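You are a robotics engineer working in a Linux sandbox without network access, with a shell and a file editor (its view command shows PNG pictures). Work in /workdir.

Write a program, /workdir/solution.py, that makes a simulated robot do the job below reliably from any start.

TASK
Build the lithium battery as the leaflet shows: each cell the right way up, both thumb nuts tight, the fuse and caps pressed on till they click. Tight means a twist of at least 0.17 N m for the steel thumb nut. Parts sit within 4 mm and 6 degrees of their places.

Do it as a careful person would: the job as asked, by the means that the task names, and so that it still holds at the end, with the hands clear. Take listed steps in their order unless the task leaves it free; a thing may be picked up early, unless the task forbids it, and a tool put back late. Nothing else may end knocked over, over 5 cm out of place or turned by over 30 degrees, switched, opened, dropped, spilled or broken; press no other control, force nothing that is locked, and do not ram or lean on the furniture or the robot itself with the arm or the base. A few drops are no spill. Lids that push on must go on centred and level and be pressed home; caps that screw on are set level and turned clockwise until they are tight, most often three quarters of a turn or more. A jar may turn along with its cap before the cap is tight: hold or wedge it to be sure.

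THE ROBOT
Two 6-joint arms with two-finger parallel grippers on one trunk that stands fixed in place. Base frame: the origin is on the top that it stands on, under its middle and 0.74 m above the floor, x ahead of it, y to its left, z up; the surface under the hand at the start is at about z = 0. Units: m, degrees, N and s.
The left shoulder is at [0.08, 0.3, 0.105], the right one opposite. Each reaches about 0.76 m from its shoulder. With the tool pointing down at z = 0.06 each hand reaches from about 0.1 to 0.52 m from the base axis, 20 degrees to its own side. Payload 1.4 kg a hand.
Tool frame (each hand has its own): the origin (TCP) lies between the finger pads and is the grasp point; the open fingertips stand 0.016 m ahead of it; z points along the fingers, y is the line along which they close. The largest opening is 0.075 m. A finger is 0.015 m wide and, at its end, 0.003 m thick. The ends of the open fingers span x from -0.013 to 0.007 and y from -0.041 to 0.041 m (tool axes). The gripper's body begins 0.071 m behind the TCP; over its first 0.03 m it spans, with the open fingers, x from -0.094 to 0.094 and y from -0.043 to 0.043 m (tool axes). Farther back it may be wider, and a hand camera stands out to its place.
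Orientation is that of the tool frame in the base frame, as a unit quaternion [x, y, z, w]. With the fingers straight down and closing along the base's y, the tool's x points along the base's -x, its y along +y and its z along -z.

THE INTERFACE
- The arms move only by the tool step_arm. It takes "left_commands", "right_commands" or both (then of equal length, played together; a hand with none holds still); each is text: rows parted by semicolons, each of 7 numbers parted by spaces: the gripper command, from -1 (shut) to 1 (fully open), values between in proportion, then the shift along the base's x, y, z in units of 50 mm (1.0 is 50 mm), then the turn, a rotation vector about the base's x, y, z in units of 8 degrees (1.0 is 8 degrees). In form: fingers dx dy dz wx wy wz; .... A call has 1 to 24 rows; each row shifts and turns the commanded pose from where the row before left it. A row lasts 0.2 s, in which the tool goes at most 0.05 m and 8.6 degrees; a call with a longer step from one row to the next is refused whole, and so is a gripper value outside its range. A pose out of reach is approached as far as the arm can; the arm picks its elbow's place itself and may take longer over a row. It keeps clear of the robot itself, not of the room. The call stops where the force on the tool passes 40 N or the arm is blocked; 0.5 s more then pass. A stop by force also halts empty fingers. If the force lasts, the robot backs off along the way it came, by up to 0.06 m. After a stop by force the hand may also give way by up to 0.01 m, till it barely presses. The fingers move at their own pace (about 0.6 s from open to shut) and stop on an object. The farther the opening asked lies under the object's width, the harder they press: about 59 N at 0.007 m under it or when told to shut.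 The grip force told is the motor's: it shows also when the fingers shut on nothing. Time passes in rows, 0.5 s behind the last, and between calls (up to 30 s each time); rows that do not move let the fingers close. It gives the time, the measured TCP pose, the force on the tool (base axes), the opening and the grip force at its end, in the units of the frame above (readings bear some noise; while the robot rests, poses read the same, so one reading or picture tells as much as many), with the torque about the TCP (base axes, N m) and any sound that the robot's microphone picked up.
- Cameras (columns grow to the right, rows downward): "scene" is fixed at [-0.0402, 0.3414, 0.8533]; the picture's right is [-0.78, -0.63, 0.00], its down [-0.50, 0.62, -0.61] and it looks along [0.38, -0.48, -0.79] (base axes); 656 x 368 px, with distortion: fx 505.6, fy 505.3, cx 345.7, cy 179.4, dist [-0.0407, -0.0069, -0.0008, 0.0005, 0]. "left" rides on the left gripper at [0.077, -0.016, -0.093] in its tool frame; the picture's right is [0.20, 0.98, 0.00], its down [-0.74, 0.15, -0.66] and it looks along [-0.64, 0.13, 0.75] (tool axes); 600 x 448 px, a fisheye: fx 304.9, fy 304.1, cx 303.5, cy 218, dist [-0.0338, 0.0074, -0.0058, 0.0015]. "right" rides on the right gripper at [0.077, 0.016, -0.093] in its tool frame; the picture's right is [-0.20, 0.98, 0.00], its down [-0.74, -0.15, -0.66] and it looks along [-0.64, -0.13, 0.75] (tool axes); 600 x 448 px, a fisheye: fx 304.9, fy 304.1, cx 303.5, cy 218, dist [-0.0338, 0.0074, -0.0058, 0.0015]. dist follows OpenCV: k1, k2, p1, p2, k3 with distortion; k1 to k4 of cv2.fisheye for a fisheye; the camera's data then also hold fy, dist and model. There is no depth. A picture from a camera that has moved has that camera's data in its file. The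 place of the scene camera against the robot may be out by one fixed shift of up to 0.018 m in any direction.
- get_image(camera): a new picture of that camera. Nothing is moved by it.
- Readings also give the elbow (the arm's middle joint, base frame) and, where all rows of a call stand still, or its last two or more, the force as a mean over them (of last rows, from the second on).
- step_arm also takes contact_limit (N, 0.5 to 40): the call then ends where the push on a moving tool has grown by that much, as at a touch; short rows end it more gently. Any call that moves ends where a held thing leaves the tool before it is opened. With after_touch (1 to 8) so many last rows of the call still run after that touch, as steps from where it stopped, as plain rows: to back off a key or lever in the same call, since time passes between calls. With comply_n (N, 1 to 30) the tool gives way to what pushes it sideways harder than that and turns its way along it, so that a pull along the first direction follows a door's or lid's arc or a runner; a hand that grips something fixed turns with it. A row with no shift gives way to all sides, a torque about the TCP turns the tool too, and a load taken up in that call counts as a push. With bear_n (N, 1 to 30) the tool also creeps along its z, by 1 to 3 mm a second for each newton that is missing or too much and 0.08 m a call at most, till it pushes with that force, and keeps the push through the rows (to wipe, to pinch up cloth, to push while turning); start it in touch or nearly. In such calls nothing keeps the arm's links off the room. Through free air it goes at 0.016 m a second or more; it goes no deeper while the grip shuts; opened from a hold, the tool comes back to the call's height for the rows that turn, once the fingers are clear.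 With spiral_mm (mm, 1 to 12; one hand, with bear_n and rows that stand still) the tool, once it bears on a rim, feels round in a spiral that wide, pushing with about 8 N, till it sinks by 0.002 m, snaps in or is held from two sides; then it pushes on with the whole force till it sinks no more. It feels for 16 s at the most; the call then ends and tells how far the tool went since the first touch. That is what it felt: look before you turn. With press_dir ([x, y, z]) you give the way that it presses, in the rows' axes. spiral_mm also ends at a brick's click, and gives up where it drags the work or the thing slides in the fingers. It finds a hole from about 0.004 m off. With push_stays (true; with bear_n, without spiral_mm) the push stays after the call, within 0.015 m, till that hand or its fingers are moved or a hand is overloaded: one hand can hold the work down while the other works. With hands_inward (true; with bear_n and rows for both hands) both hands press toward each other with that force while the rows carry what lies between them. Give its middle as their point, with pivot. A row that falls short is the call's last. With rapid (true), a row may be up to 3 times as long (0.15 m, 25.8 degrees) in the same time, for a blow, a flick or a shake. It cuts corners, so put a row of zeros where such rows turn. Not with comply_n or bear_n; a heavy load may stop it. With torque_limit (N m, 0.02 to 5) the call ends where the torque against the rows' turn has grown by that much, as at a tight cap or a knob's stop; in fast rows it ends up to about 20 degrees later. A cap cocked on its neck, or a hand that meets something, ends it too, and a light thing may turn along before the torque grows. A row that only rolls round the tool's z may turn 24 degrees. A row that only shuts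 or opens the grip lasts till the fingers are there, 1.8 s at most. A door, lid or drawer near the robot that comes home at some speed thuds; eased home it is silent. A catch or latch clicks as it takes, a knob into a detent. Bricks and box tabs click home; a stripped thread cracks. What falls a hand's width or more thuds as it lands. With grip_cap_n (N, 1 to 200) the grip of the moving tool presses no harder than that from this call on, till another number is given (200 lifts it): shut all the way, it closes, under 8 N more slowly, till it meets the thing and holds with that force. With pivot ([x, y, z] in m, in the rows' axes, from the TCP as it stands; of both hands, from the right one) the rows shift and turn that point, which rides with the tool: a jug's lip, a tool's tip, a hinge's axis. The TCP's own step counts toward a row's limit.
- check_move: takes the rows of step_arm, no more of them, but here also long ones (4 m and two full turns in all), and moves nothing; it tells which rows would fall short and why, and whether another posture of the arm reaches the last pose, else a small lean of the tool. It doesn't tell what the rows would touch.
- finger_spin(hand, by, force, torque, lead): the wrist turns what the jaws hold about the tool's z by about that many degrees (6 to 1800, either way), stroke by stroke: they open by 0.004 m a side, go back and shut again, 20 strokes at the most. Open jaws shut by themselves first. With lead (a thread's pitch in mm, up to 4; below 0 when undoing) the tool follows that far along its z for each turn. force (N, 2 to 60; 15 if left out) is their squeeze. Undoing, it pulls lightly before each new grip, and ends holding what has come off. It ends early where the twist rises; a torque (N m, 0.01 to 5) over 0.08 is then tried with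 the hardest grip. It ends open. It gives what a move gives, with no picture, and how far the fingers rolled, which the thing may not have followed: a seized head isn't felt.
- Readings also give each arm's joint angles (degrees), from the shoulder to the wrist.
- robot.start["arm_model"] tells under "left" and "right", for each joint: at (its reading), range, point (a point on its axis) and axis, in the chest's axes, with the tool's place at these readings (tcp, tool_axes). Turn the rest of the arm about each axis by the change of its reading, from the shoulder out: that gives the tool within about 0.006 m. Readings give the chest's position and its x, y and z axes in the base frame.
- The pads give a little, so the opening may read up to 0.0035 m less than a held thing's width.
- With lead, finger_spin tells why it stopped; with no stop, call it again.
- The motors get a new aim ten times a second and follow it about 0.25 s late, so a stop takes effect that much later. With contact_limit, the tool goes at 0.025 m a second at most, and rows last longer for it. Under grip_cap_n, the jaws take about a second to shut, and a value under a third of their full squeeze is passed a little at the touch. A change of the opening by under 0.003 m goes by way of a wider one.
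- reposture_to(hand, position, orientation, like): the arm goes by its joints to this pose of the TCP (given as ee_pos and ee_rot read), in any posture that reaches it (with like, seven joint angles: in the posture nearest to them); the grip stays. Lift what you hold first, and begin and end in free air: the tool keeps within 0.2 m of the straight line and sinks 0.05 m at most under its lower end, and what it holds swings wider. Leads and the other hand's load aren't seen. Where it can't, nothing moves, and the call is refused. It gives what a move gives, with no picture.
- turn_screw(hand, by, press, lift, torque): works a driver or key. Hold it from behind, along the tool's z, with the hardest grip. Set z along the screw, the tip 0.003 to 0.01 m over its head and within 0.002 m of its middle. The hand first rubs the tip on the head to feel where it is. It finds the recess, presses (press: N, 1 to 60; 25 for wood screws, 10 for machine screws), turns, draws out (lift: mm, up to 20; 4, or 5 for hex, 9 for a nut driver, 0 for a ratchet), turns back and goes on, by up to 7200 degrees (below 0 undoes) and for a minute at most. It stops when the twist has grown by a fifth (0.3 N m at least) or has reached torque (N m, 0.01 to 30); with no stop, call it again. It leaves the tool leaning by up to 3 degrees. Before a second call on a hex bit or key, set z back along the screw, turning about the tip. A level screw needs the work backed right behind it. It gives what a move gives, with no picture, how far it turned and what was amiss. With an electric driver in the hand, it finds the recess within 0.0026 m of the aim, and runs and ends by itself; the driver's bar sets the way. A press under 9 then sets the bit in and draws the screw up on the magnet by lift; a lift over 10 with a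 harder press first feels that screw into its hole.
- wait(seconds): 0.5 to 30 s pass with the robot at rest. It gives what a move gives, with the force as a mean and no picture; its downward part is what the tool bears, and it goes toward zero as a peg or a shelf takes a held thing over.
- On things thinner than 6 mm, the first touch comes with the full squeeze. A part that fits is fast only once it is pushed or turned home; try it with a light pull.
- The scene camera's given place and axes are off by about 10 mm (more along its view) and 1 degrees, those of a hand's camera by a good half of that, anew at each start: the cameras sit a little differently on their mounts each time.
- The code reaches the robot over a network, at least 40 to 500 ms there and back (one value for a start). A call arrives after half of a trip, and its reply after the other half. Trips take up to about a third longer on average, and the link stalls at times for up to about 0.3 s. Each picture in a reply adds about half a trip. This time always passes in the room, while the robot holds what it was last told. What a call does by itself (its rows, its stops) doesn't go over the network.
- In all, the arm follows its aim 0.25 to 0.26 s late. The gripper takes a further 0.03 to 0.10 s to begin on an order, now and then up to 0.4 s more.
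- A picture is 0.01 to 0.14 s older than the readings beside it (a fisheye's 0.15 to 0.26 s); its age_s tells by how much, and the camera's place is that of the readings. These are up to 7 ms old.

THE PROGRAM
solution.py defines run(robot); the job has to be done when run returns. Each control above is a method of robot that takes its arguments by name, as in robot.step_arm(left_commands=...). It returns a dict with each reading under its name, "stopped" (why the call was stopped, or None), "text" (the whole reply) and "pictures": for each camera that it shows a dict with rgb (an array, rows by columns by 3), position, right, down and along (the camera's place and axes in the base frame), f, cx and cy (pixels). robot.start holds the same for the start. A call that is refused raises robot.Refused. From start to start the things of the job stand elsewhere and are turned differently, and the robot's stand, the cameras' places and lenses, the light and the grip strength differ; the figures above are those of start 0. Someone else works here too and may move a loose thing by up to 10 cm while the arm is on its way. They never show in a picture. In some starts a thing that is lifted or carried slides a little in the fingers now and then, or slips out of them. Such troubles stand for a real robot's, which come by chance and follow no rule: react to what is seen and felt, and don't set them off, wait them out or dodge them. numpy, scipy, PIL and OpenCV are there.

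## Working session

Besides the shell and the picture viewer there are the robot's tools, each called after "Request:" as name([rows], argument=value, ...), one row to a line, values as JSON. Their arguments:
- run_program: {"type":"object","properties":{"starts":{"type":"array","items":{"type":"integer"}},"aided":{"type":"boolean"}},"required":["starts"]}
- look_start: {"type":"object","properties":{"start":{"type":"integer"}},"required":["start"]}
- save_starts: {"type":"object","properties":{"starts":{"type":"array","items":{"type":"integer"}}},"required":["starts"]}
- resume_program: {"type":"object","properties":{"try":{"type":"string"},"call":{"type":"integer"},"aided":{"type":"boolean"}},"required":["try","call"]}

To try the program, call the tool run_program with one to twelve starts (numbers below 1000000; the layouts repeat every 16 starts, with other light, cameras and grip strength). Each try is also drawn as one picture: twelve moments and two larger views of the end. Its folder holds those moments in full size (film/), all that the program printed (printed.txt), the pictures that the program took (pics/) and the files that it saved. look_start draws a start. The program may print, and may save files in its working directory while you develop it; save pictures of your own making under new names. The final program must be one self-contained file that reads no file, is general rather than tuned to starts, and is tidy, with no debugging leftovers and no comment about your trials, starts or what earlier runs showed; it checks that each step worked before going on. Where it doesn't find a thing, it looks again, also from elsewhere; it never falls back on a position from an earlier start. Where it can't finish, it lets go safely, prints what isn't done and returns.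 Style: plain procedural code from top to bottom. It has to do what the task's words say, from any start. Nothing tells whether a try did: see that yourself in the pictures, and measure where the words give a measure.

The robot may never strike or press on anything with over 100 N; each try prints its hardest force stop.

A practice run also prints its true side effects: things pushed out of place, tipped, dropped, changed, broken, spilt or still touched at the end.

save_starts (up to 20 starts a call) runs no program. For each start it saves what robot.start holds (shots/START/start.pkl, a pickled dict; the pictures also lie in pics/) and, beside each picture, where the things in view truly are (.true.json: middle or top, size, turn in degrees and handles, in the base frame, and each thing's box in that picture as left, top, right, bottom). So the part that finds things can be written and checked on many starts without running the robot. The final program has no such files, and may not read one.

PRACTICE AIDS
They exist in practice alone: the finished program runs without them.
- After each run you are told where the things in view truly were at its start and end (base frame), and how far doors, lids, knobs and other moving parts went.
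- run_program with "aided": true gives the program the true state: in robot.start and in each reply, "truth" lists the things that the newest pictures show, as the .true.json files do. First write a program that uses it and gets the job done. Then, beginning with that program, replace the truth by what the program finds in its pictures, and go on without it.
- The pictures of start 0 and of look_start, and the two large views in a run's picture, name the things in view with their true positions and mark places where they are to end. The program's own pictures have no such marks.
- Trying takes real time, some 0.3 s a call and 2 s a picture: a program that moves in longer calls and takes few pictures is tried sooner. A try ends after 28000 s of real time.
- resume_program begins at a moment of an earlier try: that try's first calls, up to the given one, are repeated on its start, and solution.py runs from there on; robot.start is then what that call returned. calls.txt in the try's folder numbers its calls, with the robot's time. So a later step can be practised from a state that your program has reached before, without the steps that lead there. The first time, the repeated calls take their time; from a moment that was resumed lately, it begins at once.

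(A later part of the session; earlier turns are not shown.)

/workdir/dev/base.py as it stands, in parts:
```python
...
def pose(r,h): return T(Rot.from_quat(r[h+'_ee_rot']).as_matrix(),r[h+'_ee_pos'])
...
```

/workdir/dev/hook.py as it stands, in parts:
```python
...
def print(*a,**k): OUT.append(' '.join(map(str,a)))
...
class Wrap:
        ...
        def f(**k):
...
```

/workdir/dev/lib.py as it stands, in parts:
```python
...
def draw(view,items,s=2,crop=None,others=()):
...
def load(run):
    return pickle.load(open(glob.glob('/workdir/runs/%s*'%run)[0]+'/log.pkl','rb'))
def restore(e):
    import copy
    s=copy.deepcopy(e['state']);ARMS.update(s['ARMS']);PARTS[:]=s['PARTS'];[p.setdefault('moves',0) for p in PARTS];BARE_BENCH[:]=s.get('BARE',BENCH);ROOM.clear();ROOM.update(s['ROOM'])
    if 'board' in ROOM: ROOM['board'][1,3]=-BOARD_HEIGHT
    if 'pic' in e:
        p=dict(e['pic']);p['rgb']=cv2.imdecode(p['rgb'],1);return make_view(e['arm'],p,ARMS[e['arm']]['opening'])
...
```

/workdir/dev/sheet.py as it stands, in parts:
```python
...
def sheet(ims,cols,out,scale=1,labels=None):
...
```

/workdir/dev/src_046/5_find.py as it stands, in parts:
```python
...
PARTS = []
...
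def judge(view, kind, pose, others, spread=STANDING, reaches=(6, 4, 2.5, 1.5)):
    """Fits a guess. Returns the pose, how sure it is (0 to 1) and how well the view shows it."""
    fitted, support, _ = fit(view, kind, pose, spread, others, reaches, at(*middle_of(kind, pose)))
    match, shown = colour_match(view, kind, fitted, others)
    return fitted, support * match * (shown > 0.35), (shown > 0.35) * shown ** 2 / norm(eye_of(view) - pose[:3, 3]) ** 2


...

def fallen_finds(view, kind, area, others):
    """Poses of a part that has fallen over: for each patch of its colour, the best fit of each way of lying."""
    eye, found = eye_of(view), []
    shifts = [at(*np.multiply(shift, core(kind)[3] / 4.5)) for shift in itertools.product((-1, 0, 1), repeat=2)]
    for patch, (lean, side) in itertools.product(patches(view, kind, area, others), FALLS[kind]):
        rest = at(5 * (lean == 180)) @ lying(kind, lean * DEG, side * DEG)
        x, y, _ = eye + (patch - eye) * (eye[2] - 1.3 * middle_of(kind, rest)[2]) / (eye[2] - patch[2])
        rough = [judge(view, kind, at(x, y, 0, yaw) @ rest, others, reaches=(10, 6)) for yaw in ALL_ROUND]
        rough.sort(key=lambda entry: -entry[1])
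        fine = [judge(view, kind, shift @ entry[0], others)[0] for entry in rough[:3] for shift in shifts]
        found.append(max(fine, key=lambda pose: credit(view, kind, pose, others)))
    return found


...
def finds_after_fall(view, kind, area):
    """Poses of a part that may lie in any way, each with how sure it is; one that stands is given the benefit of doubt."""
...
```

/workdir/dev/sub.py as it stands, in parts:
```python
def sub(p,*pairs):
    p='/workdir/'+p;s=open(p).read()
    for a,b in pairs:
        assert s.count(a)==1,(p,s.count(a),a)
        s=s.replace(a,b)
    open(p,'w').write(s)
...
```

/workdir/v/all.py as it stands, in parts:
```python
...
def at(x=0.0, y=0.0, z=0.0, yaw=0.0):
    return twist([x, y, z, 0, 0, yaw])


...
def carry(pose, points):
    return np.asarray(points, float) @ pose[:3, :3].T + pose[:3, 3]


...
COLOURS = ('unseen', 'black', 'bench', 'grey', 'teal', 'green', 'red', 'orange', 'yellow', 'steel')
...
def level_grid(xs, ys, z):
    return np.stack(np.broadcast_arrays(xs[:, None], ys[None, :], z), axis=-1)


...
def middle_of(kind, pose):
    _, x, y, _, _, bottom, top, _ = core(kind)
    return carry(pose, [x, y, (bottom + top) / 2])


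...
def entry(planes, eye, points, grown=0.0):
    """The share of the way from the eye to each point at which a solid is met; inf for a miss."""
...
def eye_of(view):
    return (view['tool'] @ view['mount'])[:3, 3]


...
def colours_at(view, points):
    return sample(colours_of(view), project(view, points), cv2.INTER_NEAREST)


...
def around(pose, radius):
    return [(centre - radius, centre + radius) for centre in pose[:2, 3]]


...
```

```bash
cd /workdir; cat src/7_plan.py
```

```text
# ---------------------------------------------------------------- room to move

CRUISE = 138
# Points on the mast and on the arms' feet and shoulders.
POSTS = np.vstack([outline(disc(0, 0, 55, 0, 0), z)[:, :3] for z in range(0, 400, 10)]
                  + [outline(disc(*foot(arm)[:2], 42 if z < 65 else 58, 0, 0), z)[:, :3]
                     for arm in SIDE for z in range(5, 160, 10)])
# For each arm, the space that the other one takes while it is parked.
OTHER_ARM = {'left': prism_faces(block(130, -330, 500, 210, 170, 700)), 'right': prism_faces(block(130, 350, 500, 210, 170, 700))}
BODY_CORNERS = np.vstack([corners(prism, z) for prism in (PALM, CAMERA, WRIST_BODY) for z in prism[5:7]])


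def obstacles(*left_out):
    """Points on everything that stands on the bench."""
    return np.vstack([POSTS] + [carry(part['pose'], SKINS[part['kind']][0]) for part in PARTS
                                if not any(part is other for other in left_out)])


def extremes(tool, opening, load=None):
    """The corners of the hand and of its load, which is a kind of part with its pose in the hand."""
    tips = [(x, side * (opening / 2 + thick), z) for z, *ends, thick in FINGER[:3] for x in ends for side in (-1, 1)]
    return carry(tool, np.vstack([tips, BODY_CORNERS] + ([carry(load[1], HULLS[load[0]])] if load else [])))


def distance(solids, points):
    """About how far the nearest point lies outside the solids."""
    return min((points @ planes[:, :3].T + planes[:, 3]).max(axis=1).min(initial=99) for planes in solids) if solids else 99


def clearance(arm, tool, opening, points, load=None):
    """The least distance, up to 15 mm, from the elbow, the hand and its load to these points and to the room."""
    outer = extremes(tool, opening, load)
    near = points[np.all((points > outer.min(axis=0) - 15) & (points < outer.max(axis=0) + 15), axis=1)]
    solids = hand_solids(tool, opening) + (solids_of(load[0], tool @ load[1]) if load else [])
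    swing, shoulder, *_, roll = inverse(arm, tool)
    elbow = foot(arm) + [0, np.sin(swing) * (20 + UPPER_ARM * np.sin(shoulder)) - 50, 200]
    motor = carry(tool @ at(-CRANK, 0, -HAND, -roll), [[-108, -32, 0], [-108, 32, 0]])
    return min(15, distance(solids, near), distance([*ROOM.values(), OTHER_ARM[arm]], np.vstack([outer, elbow, motor])),
               carry(tool, BODY_CORNERS)[:, 2].min())


def leaned(arm, pose):
    """The pose with the fingers leaning outward just so far that the arm reaches it; None if it can't."""
    out = pose[:2, 3] - foot(arm)[:2]
    axis = np.array([out[1], -out[0], 0]) / norm(out)
    for angle in np.arange(0, 51, 2.5) * DEG:
        tilted = pose.copy()
        tilted[:3, :3] = turn(*axis * angle)[:3, :3] @ pose[:3, :3]
        if leeway(joints_for(arm, tilted)) > 3 * DEG:
            return tilted
    return None


def outward(arm, points, radius):
    """The level shift that brings the nearest of these points so far from the arm's foot."""
    offsets = points[:, :2] - foot(arm)[:2]
    nearest = offsets[norm(offsets, axis=1).argmin()]
    return nearest * max(0, radius / norm(nearest) - 1)


def column(arm, pose, opening, load=None):
    """Poses up from this one until the hand and its load are above all parts; close to the shoulder they swerve outward."""
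    early = outward(arm, carry(pose @ load[1], SKINS[load[0]][0]), 100) if load else np.zeros(2)
    late, poses = outward(arm, pose[None, :2, 3] + early, 170), [pose]
    while poses[-1] is not None and extremes(poses[-1], opening, load)[:, 2].min() < CRUISE:
        swerve = early * min(1, (len(poses) - 1) / 2) + late * np.clip((len(poses) - 3) / 4, 0, 1)
        poses.append(leaned(arm, at(*swerve, 15 * len(poses)) @ pose))
    return None if poses[-1] is None else poses


def sweep(stops):
    """Joint readings on the way through a list of them, without the first."""
    return [joints for start, end in zip(stops, stops[1:])
            for joints in np.linspace(start, end, int(np.abs(end - start).max() / (4 * DEG)) + 2)[1:]]


def routes(arm, goal, opening, load):
    """Ways to a pose, the plainest first: straight; up, across and down; the same with the arm drawn in."""
    start = tool_of(arm)
    if miss(start, goal) < 60:
        yield [joints_for(arm, pose) for pose in straight(start, goal)]
    up, down = ([joints_for(arm, pose) for pose in column(arm, end, opening, load) or [end]] for end in (start, goal))
    for radius, height in ((None, None), (280, 230), (220, 280)):
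        stops = [up[-1], down[-1]]
        if radius:
            hub = joints_for(arm, leaned(arm, at(*foot(arm)[:2], height) @ at(x=radius) @ DOWN))
            swing = np.clip((up[-1][0] + down[-1][0]) / 2, *sorted([-15 * DEG * SIDE[arm], -60 * DEG * SIDE[arm]]))
            stops[1:1] = [np.r_[turned, hub[1:5], end[5]] for turned, end in (
                (up[-1][0], up[-1]), (swing, up[-1]), (swing, down[-1]), (down[-1][0], down[-1]))]
        yield up[1:] + up[-1:] + sweep(stops) + down[::-1]


def travel(robot, arm, goal):
    """Brings the tool to a pose in free air, clear of everything. Returns whether it got there."""
    if goal is None:
        return False
    held = ARMS[arm]['held']
    load, points = held and (held['kind'], held['in hand']), obstacles(held)
    opening = max(ARMS[arm]['opening'], ARMS[arm]['told opening'])
    here, there = (clearance(arm, end, opening, points, load) for end in (tool_of(arm), goal))
    if there < -3:
        return False
    wanted, tried = min(9, here - 1, there - 1), []
    for path in routes(arm, goal, opening, load):
        tried.append((min(clearance(arm, tool_at(arm, joints), opening, points, load) for joints in path), path))
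        if tried[-1][0] >= wanted:
            break
    room, path = max(tried, key=lambda entry: entry[0])
    return room > min(0, wanted) and not follow(robot, arm, path + path[-1:])['stopped'] and miss(tool_of(arm), goal) < 20


# ---------------------------------------------------------------- choosing a grasp
# A grip is (x, y, turns, width, height of the fingertips, top of what they hold, cost).

QUARTERS, ALL_ROUND = np.arange(4) * np.pi / 2, np.arange(24) * np.pi / 12
ALONG_Y, ALONG_X = QUARTERS[::2], QUARTERS[1::2]
GRIPS = {
    'plus cell': [(0, 0, [0], 32, 46, 70, 0), (0, 0, [0], 32, 56, 70, 0.3)],
    'frame': [(x, 0, ALONG_X, 12, 1.5, 9, 0) for x in (-36, 36)] + [(0, y, ALONG_Y, 15.8, 1.5, 9, 0.1) for y in (-40, 40)],
    'red link': [(0, -12, ALL_ROUND, 14, 12, 25, 0), (0, 0, ALONG_X, 22, -3, 5.4, 0.2), (0, 0, ALONG_Y, 62, -3, 5.4, 0.8)],
    'wide link': [(0, 0, ALONG_Y, 16, 6.5, 17, 0), (0, 0, ALONG_X, 28, 6.5, 17, 0.1)],
    'cover': [(0, 24, ALONG_Y, 12, 18, 31, 0), (0, 24, ALONG_X, 52, 18, 31, 0.6),
              (0, -20, ALONG_Y, 22.6, 16, 22.6, 0.5), (0, -20, ALONG_X, 27.7, 16, 22.6, 0.5)],
    'nut': [(0, 0, [0], 23.6, 4.5, 17, 0)],
    'fuse': [(0, 0, ALONG_Y, 17, 14, 27, 0), (0, 0, ALONG_X, 22, 14, 27, 0)],
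    'red cap': [(0, 0, [0], 21, 4, 18, 0)],
}
GRIPS.update({'minus cell': GRIPS['plus cell'], 'black link': GRIPS['red link'], 'black cap': GRIPS['red cap']})
TILTS = np.array([0, 8, -10, 16, -20, 24, -28, 32, -38, 40, -48, 50, -60]) * DEG
# A fallen part is held aslant, so that the hand clears the bench both before and after it is turned back.
SLANTS = np.arange(-180, 180, 5) * DEG
PICK_ROOM, RELEASE_ROOM = 13, 6
LEAST_ACCESS, GOOD = 0.415, 1.15
# What has gone wrong is avoided from then on: each entry is a kind of part, an arm and a grasp.
FAILED = []


@functools.cache
def grasps_of(kind, fallen=False):
    """Ways to hold a part, the best first: the tool's pose in the part's frame, the width held and a cost."""
    grasps = []
    for x, y, turns, width, tips, top, cost in GRIPS[kind]:
        half = (top - tips) / 2
        if fallen:
            stances = [(tips + half, slant, depth, 0.4 / depth) for slant in SLANTS for depth in (6, 2)]
        else:
            stances = [(tips + half * np.cos(tilt) + 7 * np.sin(abs(tilt)), tilt, half, 2 * tilt ** 2) for tilt in TILTS]
        for (height, tilt, depth, effort), yaw in itertools.product(stances, turns):
            tool = at(x, y, height, yaw) @ turn(y=-tilt) @ DOWN @ at(z=depth - 16)
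            if distance(hand_solids(tool, width + RELEASE_ROOM), SKINS[kind][0]) > 1:
                grasps.append((tool, width, cost + effort))
    return sorted(grasps, key=lambda entry: entry[2])


def alike(kind, *poses):
    """The poses in which a part looks as in one of these."""
    turns = [at(yaw=yaw) for yaw in (np.arange(0, 6.2, PERIOD[kind]) if PERIOD[kind] else ALL_ROUND)]
    return (np.reshape(poses, (-1, 1, 4, 4)) @ turns).reshape(-1, 4, 4)


def holdable(kind, poses, grasp, width):
    """Those of a part's poses in which a hand that holds it so stays off the bench and closes about level."""
    hand, own = ((poses[:, 2, :3] @ points.T).min(axis=1) for points in (extremes(grasp, width + PICK_ROOM), HULLS[kind]))
    return poses[((hand > own + 0.7) | (hand + poses[:, 2, 3] > 10)) & (np.abs(poses[:, 2, :3] @ grasp[:3, 1]) < 0.55)]


def access(arm, kind, pose, grasp, opening, plumb, points, solids):
    """The cost of holding a part in this pose and of the way up from there; inf where it can't be done.

    The first stretch of that way, of the length plumb, is made without leaning.
    """
    tool, load = pose @ grasp, (kind, inv(grasp))
    slack = min(leeway(joints_for(arm, at(z=height) @ tool)) for height in (-3, plumb)) / DEG
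    if slack < 3:
        return np.inf
    room = clearance(arm, tool, opening, points)
    poses = column(arm, tool, opening, load) if room > 1 else None
    if poses is None:
        return np.inf
    if distance(ROOM.values(), extremes(tool, opening, load)) < 8:
        plumb = np.inf
    for above in poses[1:]:
        room = min(room, clearance(arm, above, opening, points, load if above[2, 3] > tool[2, 3] + plumb else None))
        if room < 1:
            return np.inf
    unseen = hidden(solids, (tool @ GIVEN_MOUNT[arm])[:3, 3], carry(tool, [[0, 0, 8]]), 0)[0]
    return 2 / min(room, 8) + 2 / min(slack, 12) + 0.3 * unseen + 2 * abs(tool[2, 1])


def pick_access(arm, kind, poses, grasp, width, others):
    """The least cost of taking a part in one of these poses, that pose, and the fingers' opening: less where it is tight."""
    for room, extra in ((PICK_ROOM, 0), (RELEASE_ROOM, 0.8)):
        costs = [access(arm, kind, pose, grasp, width + room, 20, *others) for pose in poses]
        if min(costs) < np.inf:
            break
    return min(costs) + extra, poses[np.argmin(costs)], width + room


def plan(part, goals, plumb):
    """The best way to bring a part into one of the goal poses, or None."""
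    kind, others, best = part['kind'], (obstacles(part), solids_but(part)), {'cost': np.inf}
    stands, goals = alike(kind, part['pose']), alike(kind, *goals)
    for (grasp, width, cost), arm in itertools.product(grasps_of(kind, not upright(part['pose'])), SIDE):
        if cost + 2 * LEAST_ACCESS > best['cost']:
            break
        starts, ends = holdable(kind, stands, grasp, width), holdable(kind, goals, grasp, width)
        if not len(starts) or not len(ends):
            continue
        cost += 0.6 * sum(entry[:2] == (kind, arm) and np.allclose(entry[2], grasp) for entry in FAILED)
        taking, start, opening = pick_access(arm, kind, starts, grasp, width, others)
        if cost + taking + LEAST_ACCESS < best['cost']:
            places = [access(arm, kind, pose, grasp, width + RELEASE_ROOM, plumb, *others) for pose in ends]
            if cost + taking + min(places) < best['cost']:
                best = {'cost': cost + taking + min(places), 'arm': arm, 'grasp': grasp, 'width': width, 'opening': opening,
                        'start': start, 'end': ends[np.argmin(places)]}
    return best if best['cost'] < np.inf else None


def free_places(part, rests, margin=32):
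    """Clear places on the bench for a part that rests in these ways: between the arms, and before each of them."""
    points = obstacles(part)
    grid = level_grid(np.arange(140, 440, 20), np.arange(-440, 300, 20), 0).reshape(-1, 3)
    for ideal, rest in itertools.product(((240, 0, 0), (300, -230, 0), (300, 200, 0)), rests):
        for spot in sorted(grid, key=lambda spot: norm(spot - ideal))[:120]:
            pose = at(*spot) @ rest
            if (distance(solids_of(part['kind'], pose), points) > margin
                    and distance(ROOM.values(), carry(pose, SKINS[part['kind']][0])) > 40):
                yield pose
                break


def rests_of(part, yaw):
    """Some ways in which a part can stand, turned about so."""
    return [at(yaw=yaw + turned * DEG) for turned in ((0, -60, 60) if PERIOD[part['kind']] else (0,))]


def plan_relay(part, rests, goals, plumb):
    """The way to a place on the bench from which a part is taken better, with the cost of the harder leg; or None."""
    best, stand = {'cost': np.inf}, part['pose']
    for pose in list(free_places(part, rests)):
        part['pose'] = pose
        second = plan(part, goals, plumb)
        part['pose'] = stand
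        first = second and second['cost'] < best['cost'] and plan(part, [pose], 10)
        if first and max(second['cost'], first['cost'] - 0.6) < best['cost']:
            best = {**first, 'cost': max(second['cost'], first['cost'] - 0.6)}
        if best['cost'] < GOOD:
            break
    return best if best['cost'] < np.inf else None


def plan_rescue(part):
    """The way to turn a fallen part back so far that it tips onto its foot, or from its head onto its side.

    Where it lies wrongly for that, the way to lay it down better; else None.
    """
    kind, up = part['kind'], part['pose'][2, :3]
    lean, side = np.arccos(np.clip(up[2], -1, 1)), np.arctan2(-up[1], -up[0]) if up[2] > -0.95 else np.pi / 2
    spots = [spot @ at(yaw=yaw) for spot in list(free_places(part, [at()], 55)) or free_places(part, [at()]) for yaw in ALL_ROUND[::2]]
    for amount in (92, 80, 70):
        goals = [spot @ lying(kind, max(0, lean - amount * DEG), side) for spot in spots]
        way = plan(part, goals, 10)
        if way:
            return way
    return plan_relay(part, [at(yaw=yaw * DEG) @ lying(kind, lean, side) for yaw in (180, 120, -120)], goals, 10)


def hemmed_in(part, pose):
    """Whether the battery, once it has grown, would hinder taking a part from this pose."""
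    kind, battery = part['kind'], level(part_of('holder')['pose']) @ at(z=-15 if is_link(part) else 0)
    others = carry(battery, SKINS['battery'][0]), solids_of('battery', battery)
    return distance(solids_of(kind, pose), others[0]) < 70 and not any(
        cost + access(arm, kind, start, grasp, width + PICK_ROOM, 20, *others) < 0.9
        for grasp, width, cost in grasps_of(kind) for arm in SIDE for start in holdable(kind, alike(kind, pose), grasp, width))


def plan_aside(part):
    """The way to a roomy place on the bench, or None."""
    for margin in (60, 32):
        places = [pose for pose in free_places(part, rests_of(part, yaw_of(part['pose'])), margin)
                  if apart(pose, part['pose']) > 50 and not hemmed_in(part, pose)]
        way = places and plan(part, places, 10)
        if way:
            return way
    return None
```

```bash
cd /workdir; grep -l -E "adopt (red|black) cap\([^)]*lean(8|9|1[0-9])[0-9]" runs/*/out.txt; echo; grep -l -E "adopt nut\([^)]*lean([3-9]|1[0-9])[0-9]" runs/*/out.txt; echo; grep -l -E "adopt fuse\([^)]*lean(8|9|1[0-9])[0-9]" runs/*/out.txt; cat src/8_survey.py | sed -n 1,60p; cat dev/e12.py
```

```text
runs/042_start0/out.txt
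runs/042_start1/out.txt
runs/044_start1/out.txt

runs/042_start1/out.txt

runs/042_start0/out.txt
runs/042_start1/out.txt
runs/046_start102/out.txt

# ---------------------------------------------------------------- looking round

GROUPS = (('cover', 'frame'), ('plus cell', 'minus cell'), ('wide link', 'red link', 'black link'),
          ('fuse', 'red cap', 'nut', 'black cap'))
# Where to look from: (x, y from the holder, yaw in degrees).
STATIONS = {'right': ((330, 0, 0), (340, -140, -25), (200, -160, -25), (300, 30, -60), (330, -20, 70), (340, 140, 35),
                      (210, 190, 20), (160, 40, 0)),
            'left': ((330, 330, 0), (170, 300, -10), (340, 170, -30), (220, 120, -60), (300, 40, -20))}


def stations(arm, middle):
    """Places and turns for looking round a holder that stands at this y; the left arm stays within its reach."""
    return [(x, y + (max(middle, -200) if arm == 'left' else middle), yaw * DEG) for x, y, yaw in STATIONS[arm]]


def look(robot, arm):
    return make_view(arm, listen(robot.get_image(camera=arm))['pictures'][arm], ARMS[arm]['opening'])


def over(arm, x, y, yaw, height=178):
    """A pose for looking down, or None where the arm can't take one."""
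    pose = leaned(arm, at(x, y, height, yaw) @ DOWN)
    return pose if pose is not None and -pose[2, 2] > np.cos(38 * DEG) and norm([x, y] - foot(arm)[:2]) > 150 else None


def park(robot, arm):
    """Draws an arm back to its own side."""
    pose = over(arm, 235, 300 * SIDE[arm] + (70 if arm == 'left' else -10), 0, 200)
    return miss(tool_of(arm), pose) < 30 or travel(robot, arm, pose)


def take_turn(robot, arm):
    """Makes room for an arm."""
    return park(robot, 'left' if arm == 'right' else 'right')


def look_from(robot, arm, pose):
    """The view from a pose, between open fingers; None if the arm doesn't get there with room to spare."""
    if pose is None or clearance(arm, pose, OPEN, obstacles()) < 8 or not take_turn(robot, arm):
        return None
    if clearance(arm, tool_of(arm), OPEN, obstacles()) < 8:
        rise(robot, arm)
    ARMS[arm]['told opening'] = OPEN
    return look(robot, arm) if travel(robot, arm, pose) else None


def sight_layout(view):
    """The holder's pose as the camera sees it, told from all known parts together."""
    holder, *others = PARTS
    eye = at(*eye_of(view))
    points = np.vstack([carry(part['pose'], SKINS[part['kind']][1][::9]) for part in PARTS])
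    colours = np.concatenate([SKINS[part['kind']][2][::9] for part in PARTS])
    turns = [eye @ turn(*angles) @ inv(eye) for angles in itertools.product(np.arange(-7, 8) * DEG, repeat=3)]
    start = max(turns, key=lambda turned: LIKENESS[colours, colours_at(view, carry(turned, points))[0]].sum()) @ holder['pose']
    pose, support, count = fit(view, 'holder', start, LOOSE, (), (14, 10, *REACHES), view['tool'], riding(holder, others))
    return {'holder': inv(view['tool'] @ view['mount']) @ pose} if support > 0.42 and count > 200 else {}


def survey_view(robot, arm, x, y, yaw, views):
VERB=[1]
def spy(name,level,fmt):
    f=globals()[name]
    def g(*a,**k):
        r=f(*a,**k)
        if VERB[0]>=level: print('  '*level+name,fmt(r,*a,**k),'@%d'%CALLS[0])
        return r
    globals()[name]=g
spy('sight',3,lambda r,v,p,*a,**k:'%s %s s%.2f n%d'%(p['kind'],show(inv(p['pose'])@r[0]),r[1],r[2]))
spy('height_over',2,lambda r,p,A,s:'%.1f %s'%(r,show(inv(A['pose']@s)@p['pose'])));spy('sight_stack',3,lambda r,*a:'%s %s'%(r,show(part_of('holder')['pose'])));spy('glance',1,lambda r,*a:r)
spy('pick',1,lambda r,robot,p,w:'%s %s %s c%.2f tilt%.0f w%.1f %s'%(r,p['kind'],w['arm'],w['cost'],np.arcsin(w['grasp'][2,0])/DEG,ARMS[w['arm']]['opening'],show(p['in hand']@w['grasp']) if r else ''))
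for n in('approach','enter','push_home','leave','set_down'): spy(n,1,lambda r,*a:r)
spy('gauge',1,lambda r,robot,arm,g:'%s %s'%(r,show(ARMS[arm]['held']['in hand'])[:3]))
spy('next_aim',2,lambda r,m,c:r if m else '')
for n in('search','free_hand','reach_for','tighten'): spy(n,1,lambda r,*a:r)
spy('run_nut',1,lambda r,robot,n,s,a:'%s %s %.1f range %.0f'%(r,s['arm'],a/TURN,(s['last']-s['first'])/DEG))
spy('survey',1,lambda r,*a:'%s %s'%(r,[(p['kind'],*p['pose'][:2,3].round().astype(int).tolist()) for p in PARTS]))
_bi=build_in
def build_in(robot,kind,seat):
    mark('begin '+kind);LIMIT[0]=CALLS[0]+900;return _bi(robot,kind,seat)
_fa=fasten
def fasten(*a):
    mark('fasten');LIMIT[0]=CALLS[0]+500;return _fa(*a)
spy('swing_to',2,lambda r,robot,n,s,a,*x,**k:'%.0f->%.0f T%.2f'%(a/DEG,angle_of(n,s)/DEG,r[s['arm']+'_wrist_torque'][2]) if k else '-')
_nu=nudge;_wa=watch
def watch(robot,arm,anchor,insist=False):
    r=_wa(robot,arm,anchor,insist);p=ARMS[arm]['held']
    if not r: print('    watch False holds',holds(arm),'@%d'%CALLS[0])
    elif SEAT: print('      off',show(inv(anchor['pose']@SEAT[0])@p['pose']),'F',np.array(robot.last[arm+'_contact_force']),'@%d'%CALLS[0])
    return r
SEAT=[];_pi=put_in
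def put_in(robot,arm,seat):
    SEAT[:]=[seat];mark('put '+ARMS[arm]['held']['kind']);return _pi(robot,arm,seat)
_sl=sight_load
def sight_load(view,fresh=False):
    p=ARMS[view['arm']]['held'];b=p['in hand'];r=_sl(view,fresh)
    if not fresh and p['in hand'] is not b: print('    SLID',show(inv(b)@p['in hand']),'z%.0f'%p['pose'][2,3],'@%d'%CALLS[0])
    return r
def lie(p): return '%s(%.0f,%.0f lean%.0f)'%(p['kind'],*p['pose'][:2,3],np.arccos(np.clip(p['pose'][2,2],-1,1))/DEG)
_ad=adopt
def adopt(finds):
    r=_ad(finds)
    if r and ROOM and seated(): print('  adopt',*map(lie,r),'@%d'%CALLS[0])
    return r
_fo=forget
def forget(p):
    import sys
    n=sys._getframe(1).f_code.co_name
    if n not in('make_way','look_closer'): print('  forget',lie(p),n,'@%d'%CALLS[0])
    _fo(p)
spy('plan_rescue',1,lambda r,p:'%s %s'%(lie(p),r and '%s c%.2f lean%.0f'%(r['arm'],r['cost'],np.arccos(np.clip(r['end'][2,2],-1,1))/DEG)))
spy('make_way',1,lambda r,*a:r[0] and lie(r[0]));spy('came_out',1,lambda r,*a:r)
def dev(robot):
    VERB[0]=2;main(robot);mark('end')

def drop(robot,kind,tilt,height):
    for p in sorted((q for q in loose() if q['kind']==kind and upright(q['pose'])),key=lambda q:remoteness(q['pose'])):
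        way=plan_aside(p)
        if way: break
    else: print('no way to drop',kind);return
    arm=way['arm']
    if pick(robot,p,way):
        tool=at(z=height)@way['end']@inv(p['in hand']);out=tool[:2,3]-foot(arm)[:2];axis=np.array([out[1],-out[0],0])/norm(out)
        for t in (tilt,tilt-15,tilt-30,0):
            g=tool.copy();g[:3,:3]=turn(*axis*t*DEG)[:3,:3]@tool[:3,:3]
            if leeway(joints_for(arm,g))>2*DEG and clearance(arm,g,40,obstacles(p),(kind,p['in hand']))>8 and travel(robot,arm,g): break
        print('dropping at tilt',t);set_fingers(robot,arm,OPEN);ARMS[arm]['held']=None;forget(p)
    place=tool_of(arm);free_hand(robot,arm);mark('dropped '+kind);search(robot,arm,place)
    for _ in range(5):
        L=[q for q in loose() if not upright(q['pose'])]
        if not L: break
        mark('rescue');way=plan_rescue(L[0])
        if not way: break
        move(robot,L[0],way)
    print('RESULT',kind,'missing',missing(kind),'fallen',[lie(q) for q in loose() if not upright(q['pose'])],'@%d'%CALLS[0])
def dev(robot):
    VERB[0]=1;begin(robot);assert survey(robot);LIMIT[0]=700
    k=int(part_of('holder')['pose'][1,3]/40)%2
    for kind in (('red cap','plus cell','nut','red link','fuse'),('fuse','black link','black cap','minus cell','nut'))[k]:
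        drop(robot,kind,75,55)
    finish(robot);mark('end')
```

```bash
cd /workdir; for r in 042_start0 042_start1 044_start0 044_start1; do echo == $r; grep -E "adopt|plan_rescue|RESULT" runs/$r/out.txt | sed -e 's/^ *//' | grep -v -E "cell|link" | awk '{printf "%s | ", $0} END {print ""}' | sed -e 's/adopt /A /g; s/plan_rescue /R /g' | cut -c1-1500; done
```

```text
== 042_start0
A red cap(462,177 lean90) @42 | A red cap(137,3 lean0) @53 | A red cap(139,0 lean0) @57 | RESULT red cap missing 0 fallen [] @57 | A nut(213,197 lean0) @122 | A nut(213,196 lean0) @124 | RESULT nut missing 0 fallen [] @124 | A fuse(226,-62 lean90) @192 | A fuse(225,-61 lean90) @194 | R fuse(225,-61 lean90) right c1.68 lean0 @194 | A fuse(262,-165 lean0) @221 | A fuse(261,-164 lean0) @223 | RESULT fuse missing 0 fallen [] @223 | 
== 042_start1
A red cap(235,-344 lean0) @99 | A red cap(243,-349 lean90) @101 | R red cap(243,-349 lean90) right c0.90 lean90 @101 | A red cap(265,68 lean0) @125 | A red cap(258,69 lean0) @129 | RESULT red cap missing 0 fallen [] @129 | A nut(223,-27 lean44) @193 | A nut(225,-27 lean44) @195 | R nut(225,-27 lean44) right c1.44 lean0 @195 | A nut(199,-230 lean0) @223 | A nut(199,-228 lean0) @225 | RESULT nut missing 0 fallen [] @225 | A fuse(91,-2 lean90) @259 | R fuse(91,-2 lean90) None @259 | RESULT fuse missing 0 fallen ['fuse(91,-2 lean90)'] @259 | 
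== 044_start0

== 044_start1
A black cap(243,-286 lean90) @66 | A black cap(241,-282 lean89) @68 | 
```

```bash
cd /workdir; export OMP_NUM_THREADS=1; cat dev/sub.py; python3 - <<'E'
exec(open('dev/sub.py').read())
sub('src/5_find.py',('''def fallen_finds(view, kind, area, others):''','''def label_foremost(view, pose):
    """A lying fuse's pose, turned end for end if need be: only the end with the label isn't plain yellow."""
    middle = middle_of('fuse', pose)
    near, far = sorted([pose, at(*middle, np.pi) @ at(*-middle) @ pose], key=lambda pose: (middle - eye_of(view)) @ pose[:3, 2])
    seen = colours_at(view, carry(near, level_grid(np.arange(-7, 8), np.arange(-4, 5), 27)))
    return far if (seen == COLOURS.index('yellow')).mean() > 0.5 else near


def fallen_finds(view, kind, area, others):'''),
('''        fine = [judge(view, kind, shift @ entry[0], others)[0] for entry in rough[:3] for shift in shifts]
''','''        fine = [judge(view, kind, shift @ entry[0], others)[0] for entry in rough[:3] for shift in shifts]
        if (kind, lean) == ('fuse', 90):
            fine = [judge(view, kind, label_foremost(view, pose), others, reaches=(2.5, 1.5))[0] for pose in fine]
'''))
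E
cat > dev/t_lab.py <<'E'
exec(open('/workdir/dev/lib.py').read())
ims=[];lab=[]
for run,cs in (('046_start102',(405,407,928,931,957,986,989,1018,1053,1056,1083,1085,1100,1102,1226,1228,1253,1256,1284,1288)),('042_start0',(192,194)),('042_start1',(259,))):
  L=load(run);I=[i for i,e in enumerate(L) if 'pic' in e]
  for c in cs:
    k=min(range(len(I)),key=lambda k:abs(L[I[k]]['state']['calls']-int(c)))
    e=L[I[k]];v=restore(e);nx=[p for p in L[min(I[k]+1,len(L)-1)]['state']['PARTS'] if p['kind']=='fuse']
    PARTS[:]=[p for p in PARTS if p['kind']!='fuse']
    if not nx: continue
    F=sorted(finds_after_fall(v,'fuse',around(at(*middle_of('fuse',nx[0]['pose'])),20)),key=lambda f:-f[1])
    print(c,'old',nx[0]['pose'][:3,2],[(p[:3,2].round(1).tolist(),round(s,2)) for p,s in F])
    if F: ims.append(draw(v,[('fuse',F[0][0])],5,12));lab.append('c%d'%c)
sheet(ims,6,'/workdir/v/a.png',0.8,lab)
E
python3 dev/t_lab.py
```

```text
def sub(p,*pairs):
    p='/workdir/'+p;s=open(p).read()
    for a,b in pairs:
        assert s.count(a)==1,(p,s.count(a),a)
        s=s.replace(a,b)
    open(p,'w').write(s)
def cut(p,a,b,new):
    p='/workdir/'+p;s=open(p).read();i=s.index(a);j=s.index(b,i+1) if b else len(s)
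    open(p,'w').write(s[:i]+new+s[j:])
405 old [ 0.69 -0.73  0.01] [([0.7, -0.7, 0.0], np.float64(0.88)), ([-0.0, -0.0, -1.0], np.float64(0.71)), ([0.7, -0.7, 0.0], np.float64(0.61))]
407 old [ 0.71 -0.7   0.01] [([0.7, -0.7, 0.0], np.float64(0.84)), ([0.0, -0.0, -1.0], np.float64(0.57)), ([0.7, -0.7, 0.0], np.float64(0.5))]
928 old [0.95 0.3  0.  ] [([0.0, -0.0, -1.0], np.float64(0.51)), ([-0.9, -0.3, 0.0], np.float64(0.5)), ([1.0, -0.0, 0.0], np.float64(0.39))]
931 old [ 0.94  0.33 -0.  ] [([-0.9, -0.3, -0.0], np.float64(0.64)), ([0.0, -0.0, -1.0], np.float64(0.58)), ([-0.9, -0.3, 0.0], np.float64(0.38))]
957 old [-0.    0.02 -1.  ] [([-0.0, 0.0, -1.0], np.float64(0.88)), ([1.0, 0.0, -0.0], np.float64(0.65)), ([1.0, 0.0, -0.0], np.float64(0.44))]
986 old [0.86 0.51 0.01] [([0.9, 0.5, 0.0], np.float64(0.79)), ([0.9, 0.5, 0.0], np.float64(0.55)), ([0.0, -0.0, -1.0], np.float64(0.53))]
989 old [0.86 0.51 0.01] [([0.0, 0.0, -1.0], np.float64(0.53)), ([-0.9, -0.5, 0.0], np.float64(0.51)), ([0.5, -0.9, 0.0], np.float64(0.42))]
1018 old [-0.   -0.01 -1.  ] [([-0.0, -0.0, -1.0], np.float64(0.89)), ([0.5, -0.8, -0.0], np.float64(0.46)), ([0.4, -0.9, -0.0], np.float64(0.37))]
1053 old [ 1.   -0.02 -0.  ] [([1.0, -0.0, -0.0], np.float64(0.87)), ([-0.0, -0.0, -1.0], np.float64(0.67)), ([1.0, -0.0, -0.0], np.float64(0.51))]
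1056 old [ 1.   -0.03  0.  ] [([1.0, -0.0, 0.0], np.float64(0.89)), ([-0.0, -0.0, -1.0], np.float64(0.51)), ([1.0, -0.0, -0.0], np.float64(0.5))]
1083 old [0.49 0.87 0.02] [([0.5, 0.9, 0.0], np.float64(0.72)), ([0.5, 0.9, 0.0], np.float64(0.69)), ([0.0, 0.0, -1.0], np.float64(0.63))]
1085 old [0.49 0.87 0.01] [([-0.5, -0.9, 0.0], np.float64(0.6)), ([-0.0, 0.0, -1.0], np.float64(0.49)), ([-0.5, -0.9, 0.0], np.float64(0.39))]
1100 old [ 0.01 -0.01 -1.  ] [([0.0, -0.0, -1.0], np.float64(0.7)), ([0.5, 0.9, 0.0], np.float64(0.69)), ([0.5, 0.9, 0.0], np.float64(0.62))]
1102 old [0.5  0.87 0.01] [([-0.5, -0.9, -0.0], np.float64(0.58)), ([-0.0, 0.0, -1.0], np.float64(0.49))]
1226 old [ 1. -0. -0.] [([1.0, -0.0, -0.0], np.float64(0.88)), ([-0.0, -0.0, -1.0], np.float64(0.75)), ([1.0, -0.0, -0.0], np.float64(0.59))]
1228 old [ 1.   -0.01  0.  ] [([1.0, -0.0, 0.0], np.float64(0.85)), ([0.0, 0.0, -1.0], np.float64(0.6)), ([1.0, -0.0, -0.0], np.float64(0.51))]
1253 old [ 0.52 -0.85  0.01] [([0.5, -0.9, 0.0], np.float64(0.75)), ([0.5, -0.9, 0.0], np.float64(0.67)), ([0.0, -0.0, -1.0], np.float64(0.57))]
1256 old [ 0.51 -0.86  0.  ] [([-0.5, 0.9, 0.0], np.float64(0.73)), ([-0.0, -0.0, -1.0], np.float64(0.57)), ([-0.5, 0.9, 0.0], np.float64(0.45))]
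1284 old [0.48 0.88 0.01] [([0.5, 0.9, 0.0], np.float64(0.77)), ([0.5, 0.9, 0.0], np.float64(0.62)), ([0.0, 0.0, -1.0], np.float64(0.51))]
1288 old [ 0.49  0.87 -0.  ] [([0.5, 0.9, -0.0], np.float64(0.87)), ([-0.0, 0.0, -1.0], np.float64(0.54)), ([0.5, 0.9, 0.0], np.float64(0.51))]
192 old [-0.17 -0.99 -0.  ] [([-0.2, -1.0, -0.0], np.float64(0.62)), ([0.0, 0.0, -1.0], np.float64(0.54)), ([-0.2, -1.0, 0.0], np.float64(0.49))]
194 old [-0.14 -0.99 -0.01] [([-0.1, -1.0, -0.0], np.float64(0.72)), ([-0.0, 0.0, -1.0], np.float64(0.53)), ([-0.1, -1.0, -0.0], np.float64(0.44))]
259 old [-1.   -0.02 -0.01] [([-1.0, -0.0, -0.0], np.float64(0.85)), ([-0.0, -0.0, -1.0], np.float64(0.82)), ([-1.0, -0.0, 0.0], np.float64(0.8))]
```

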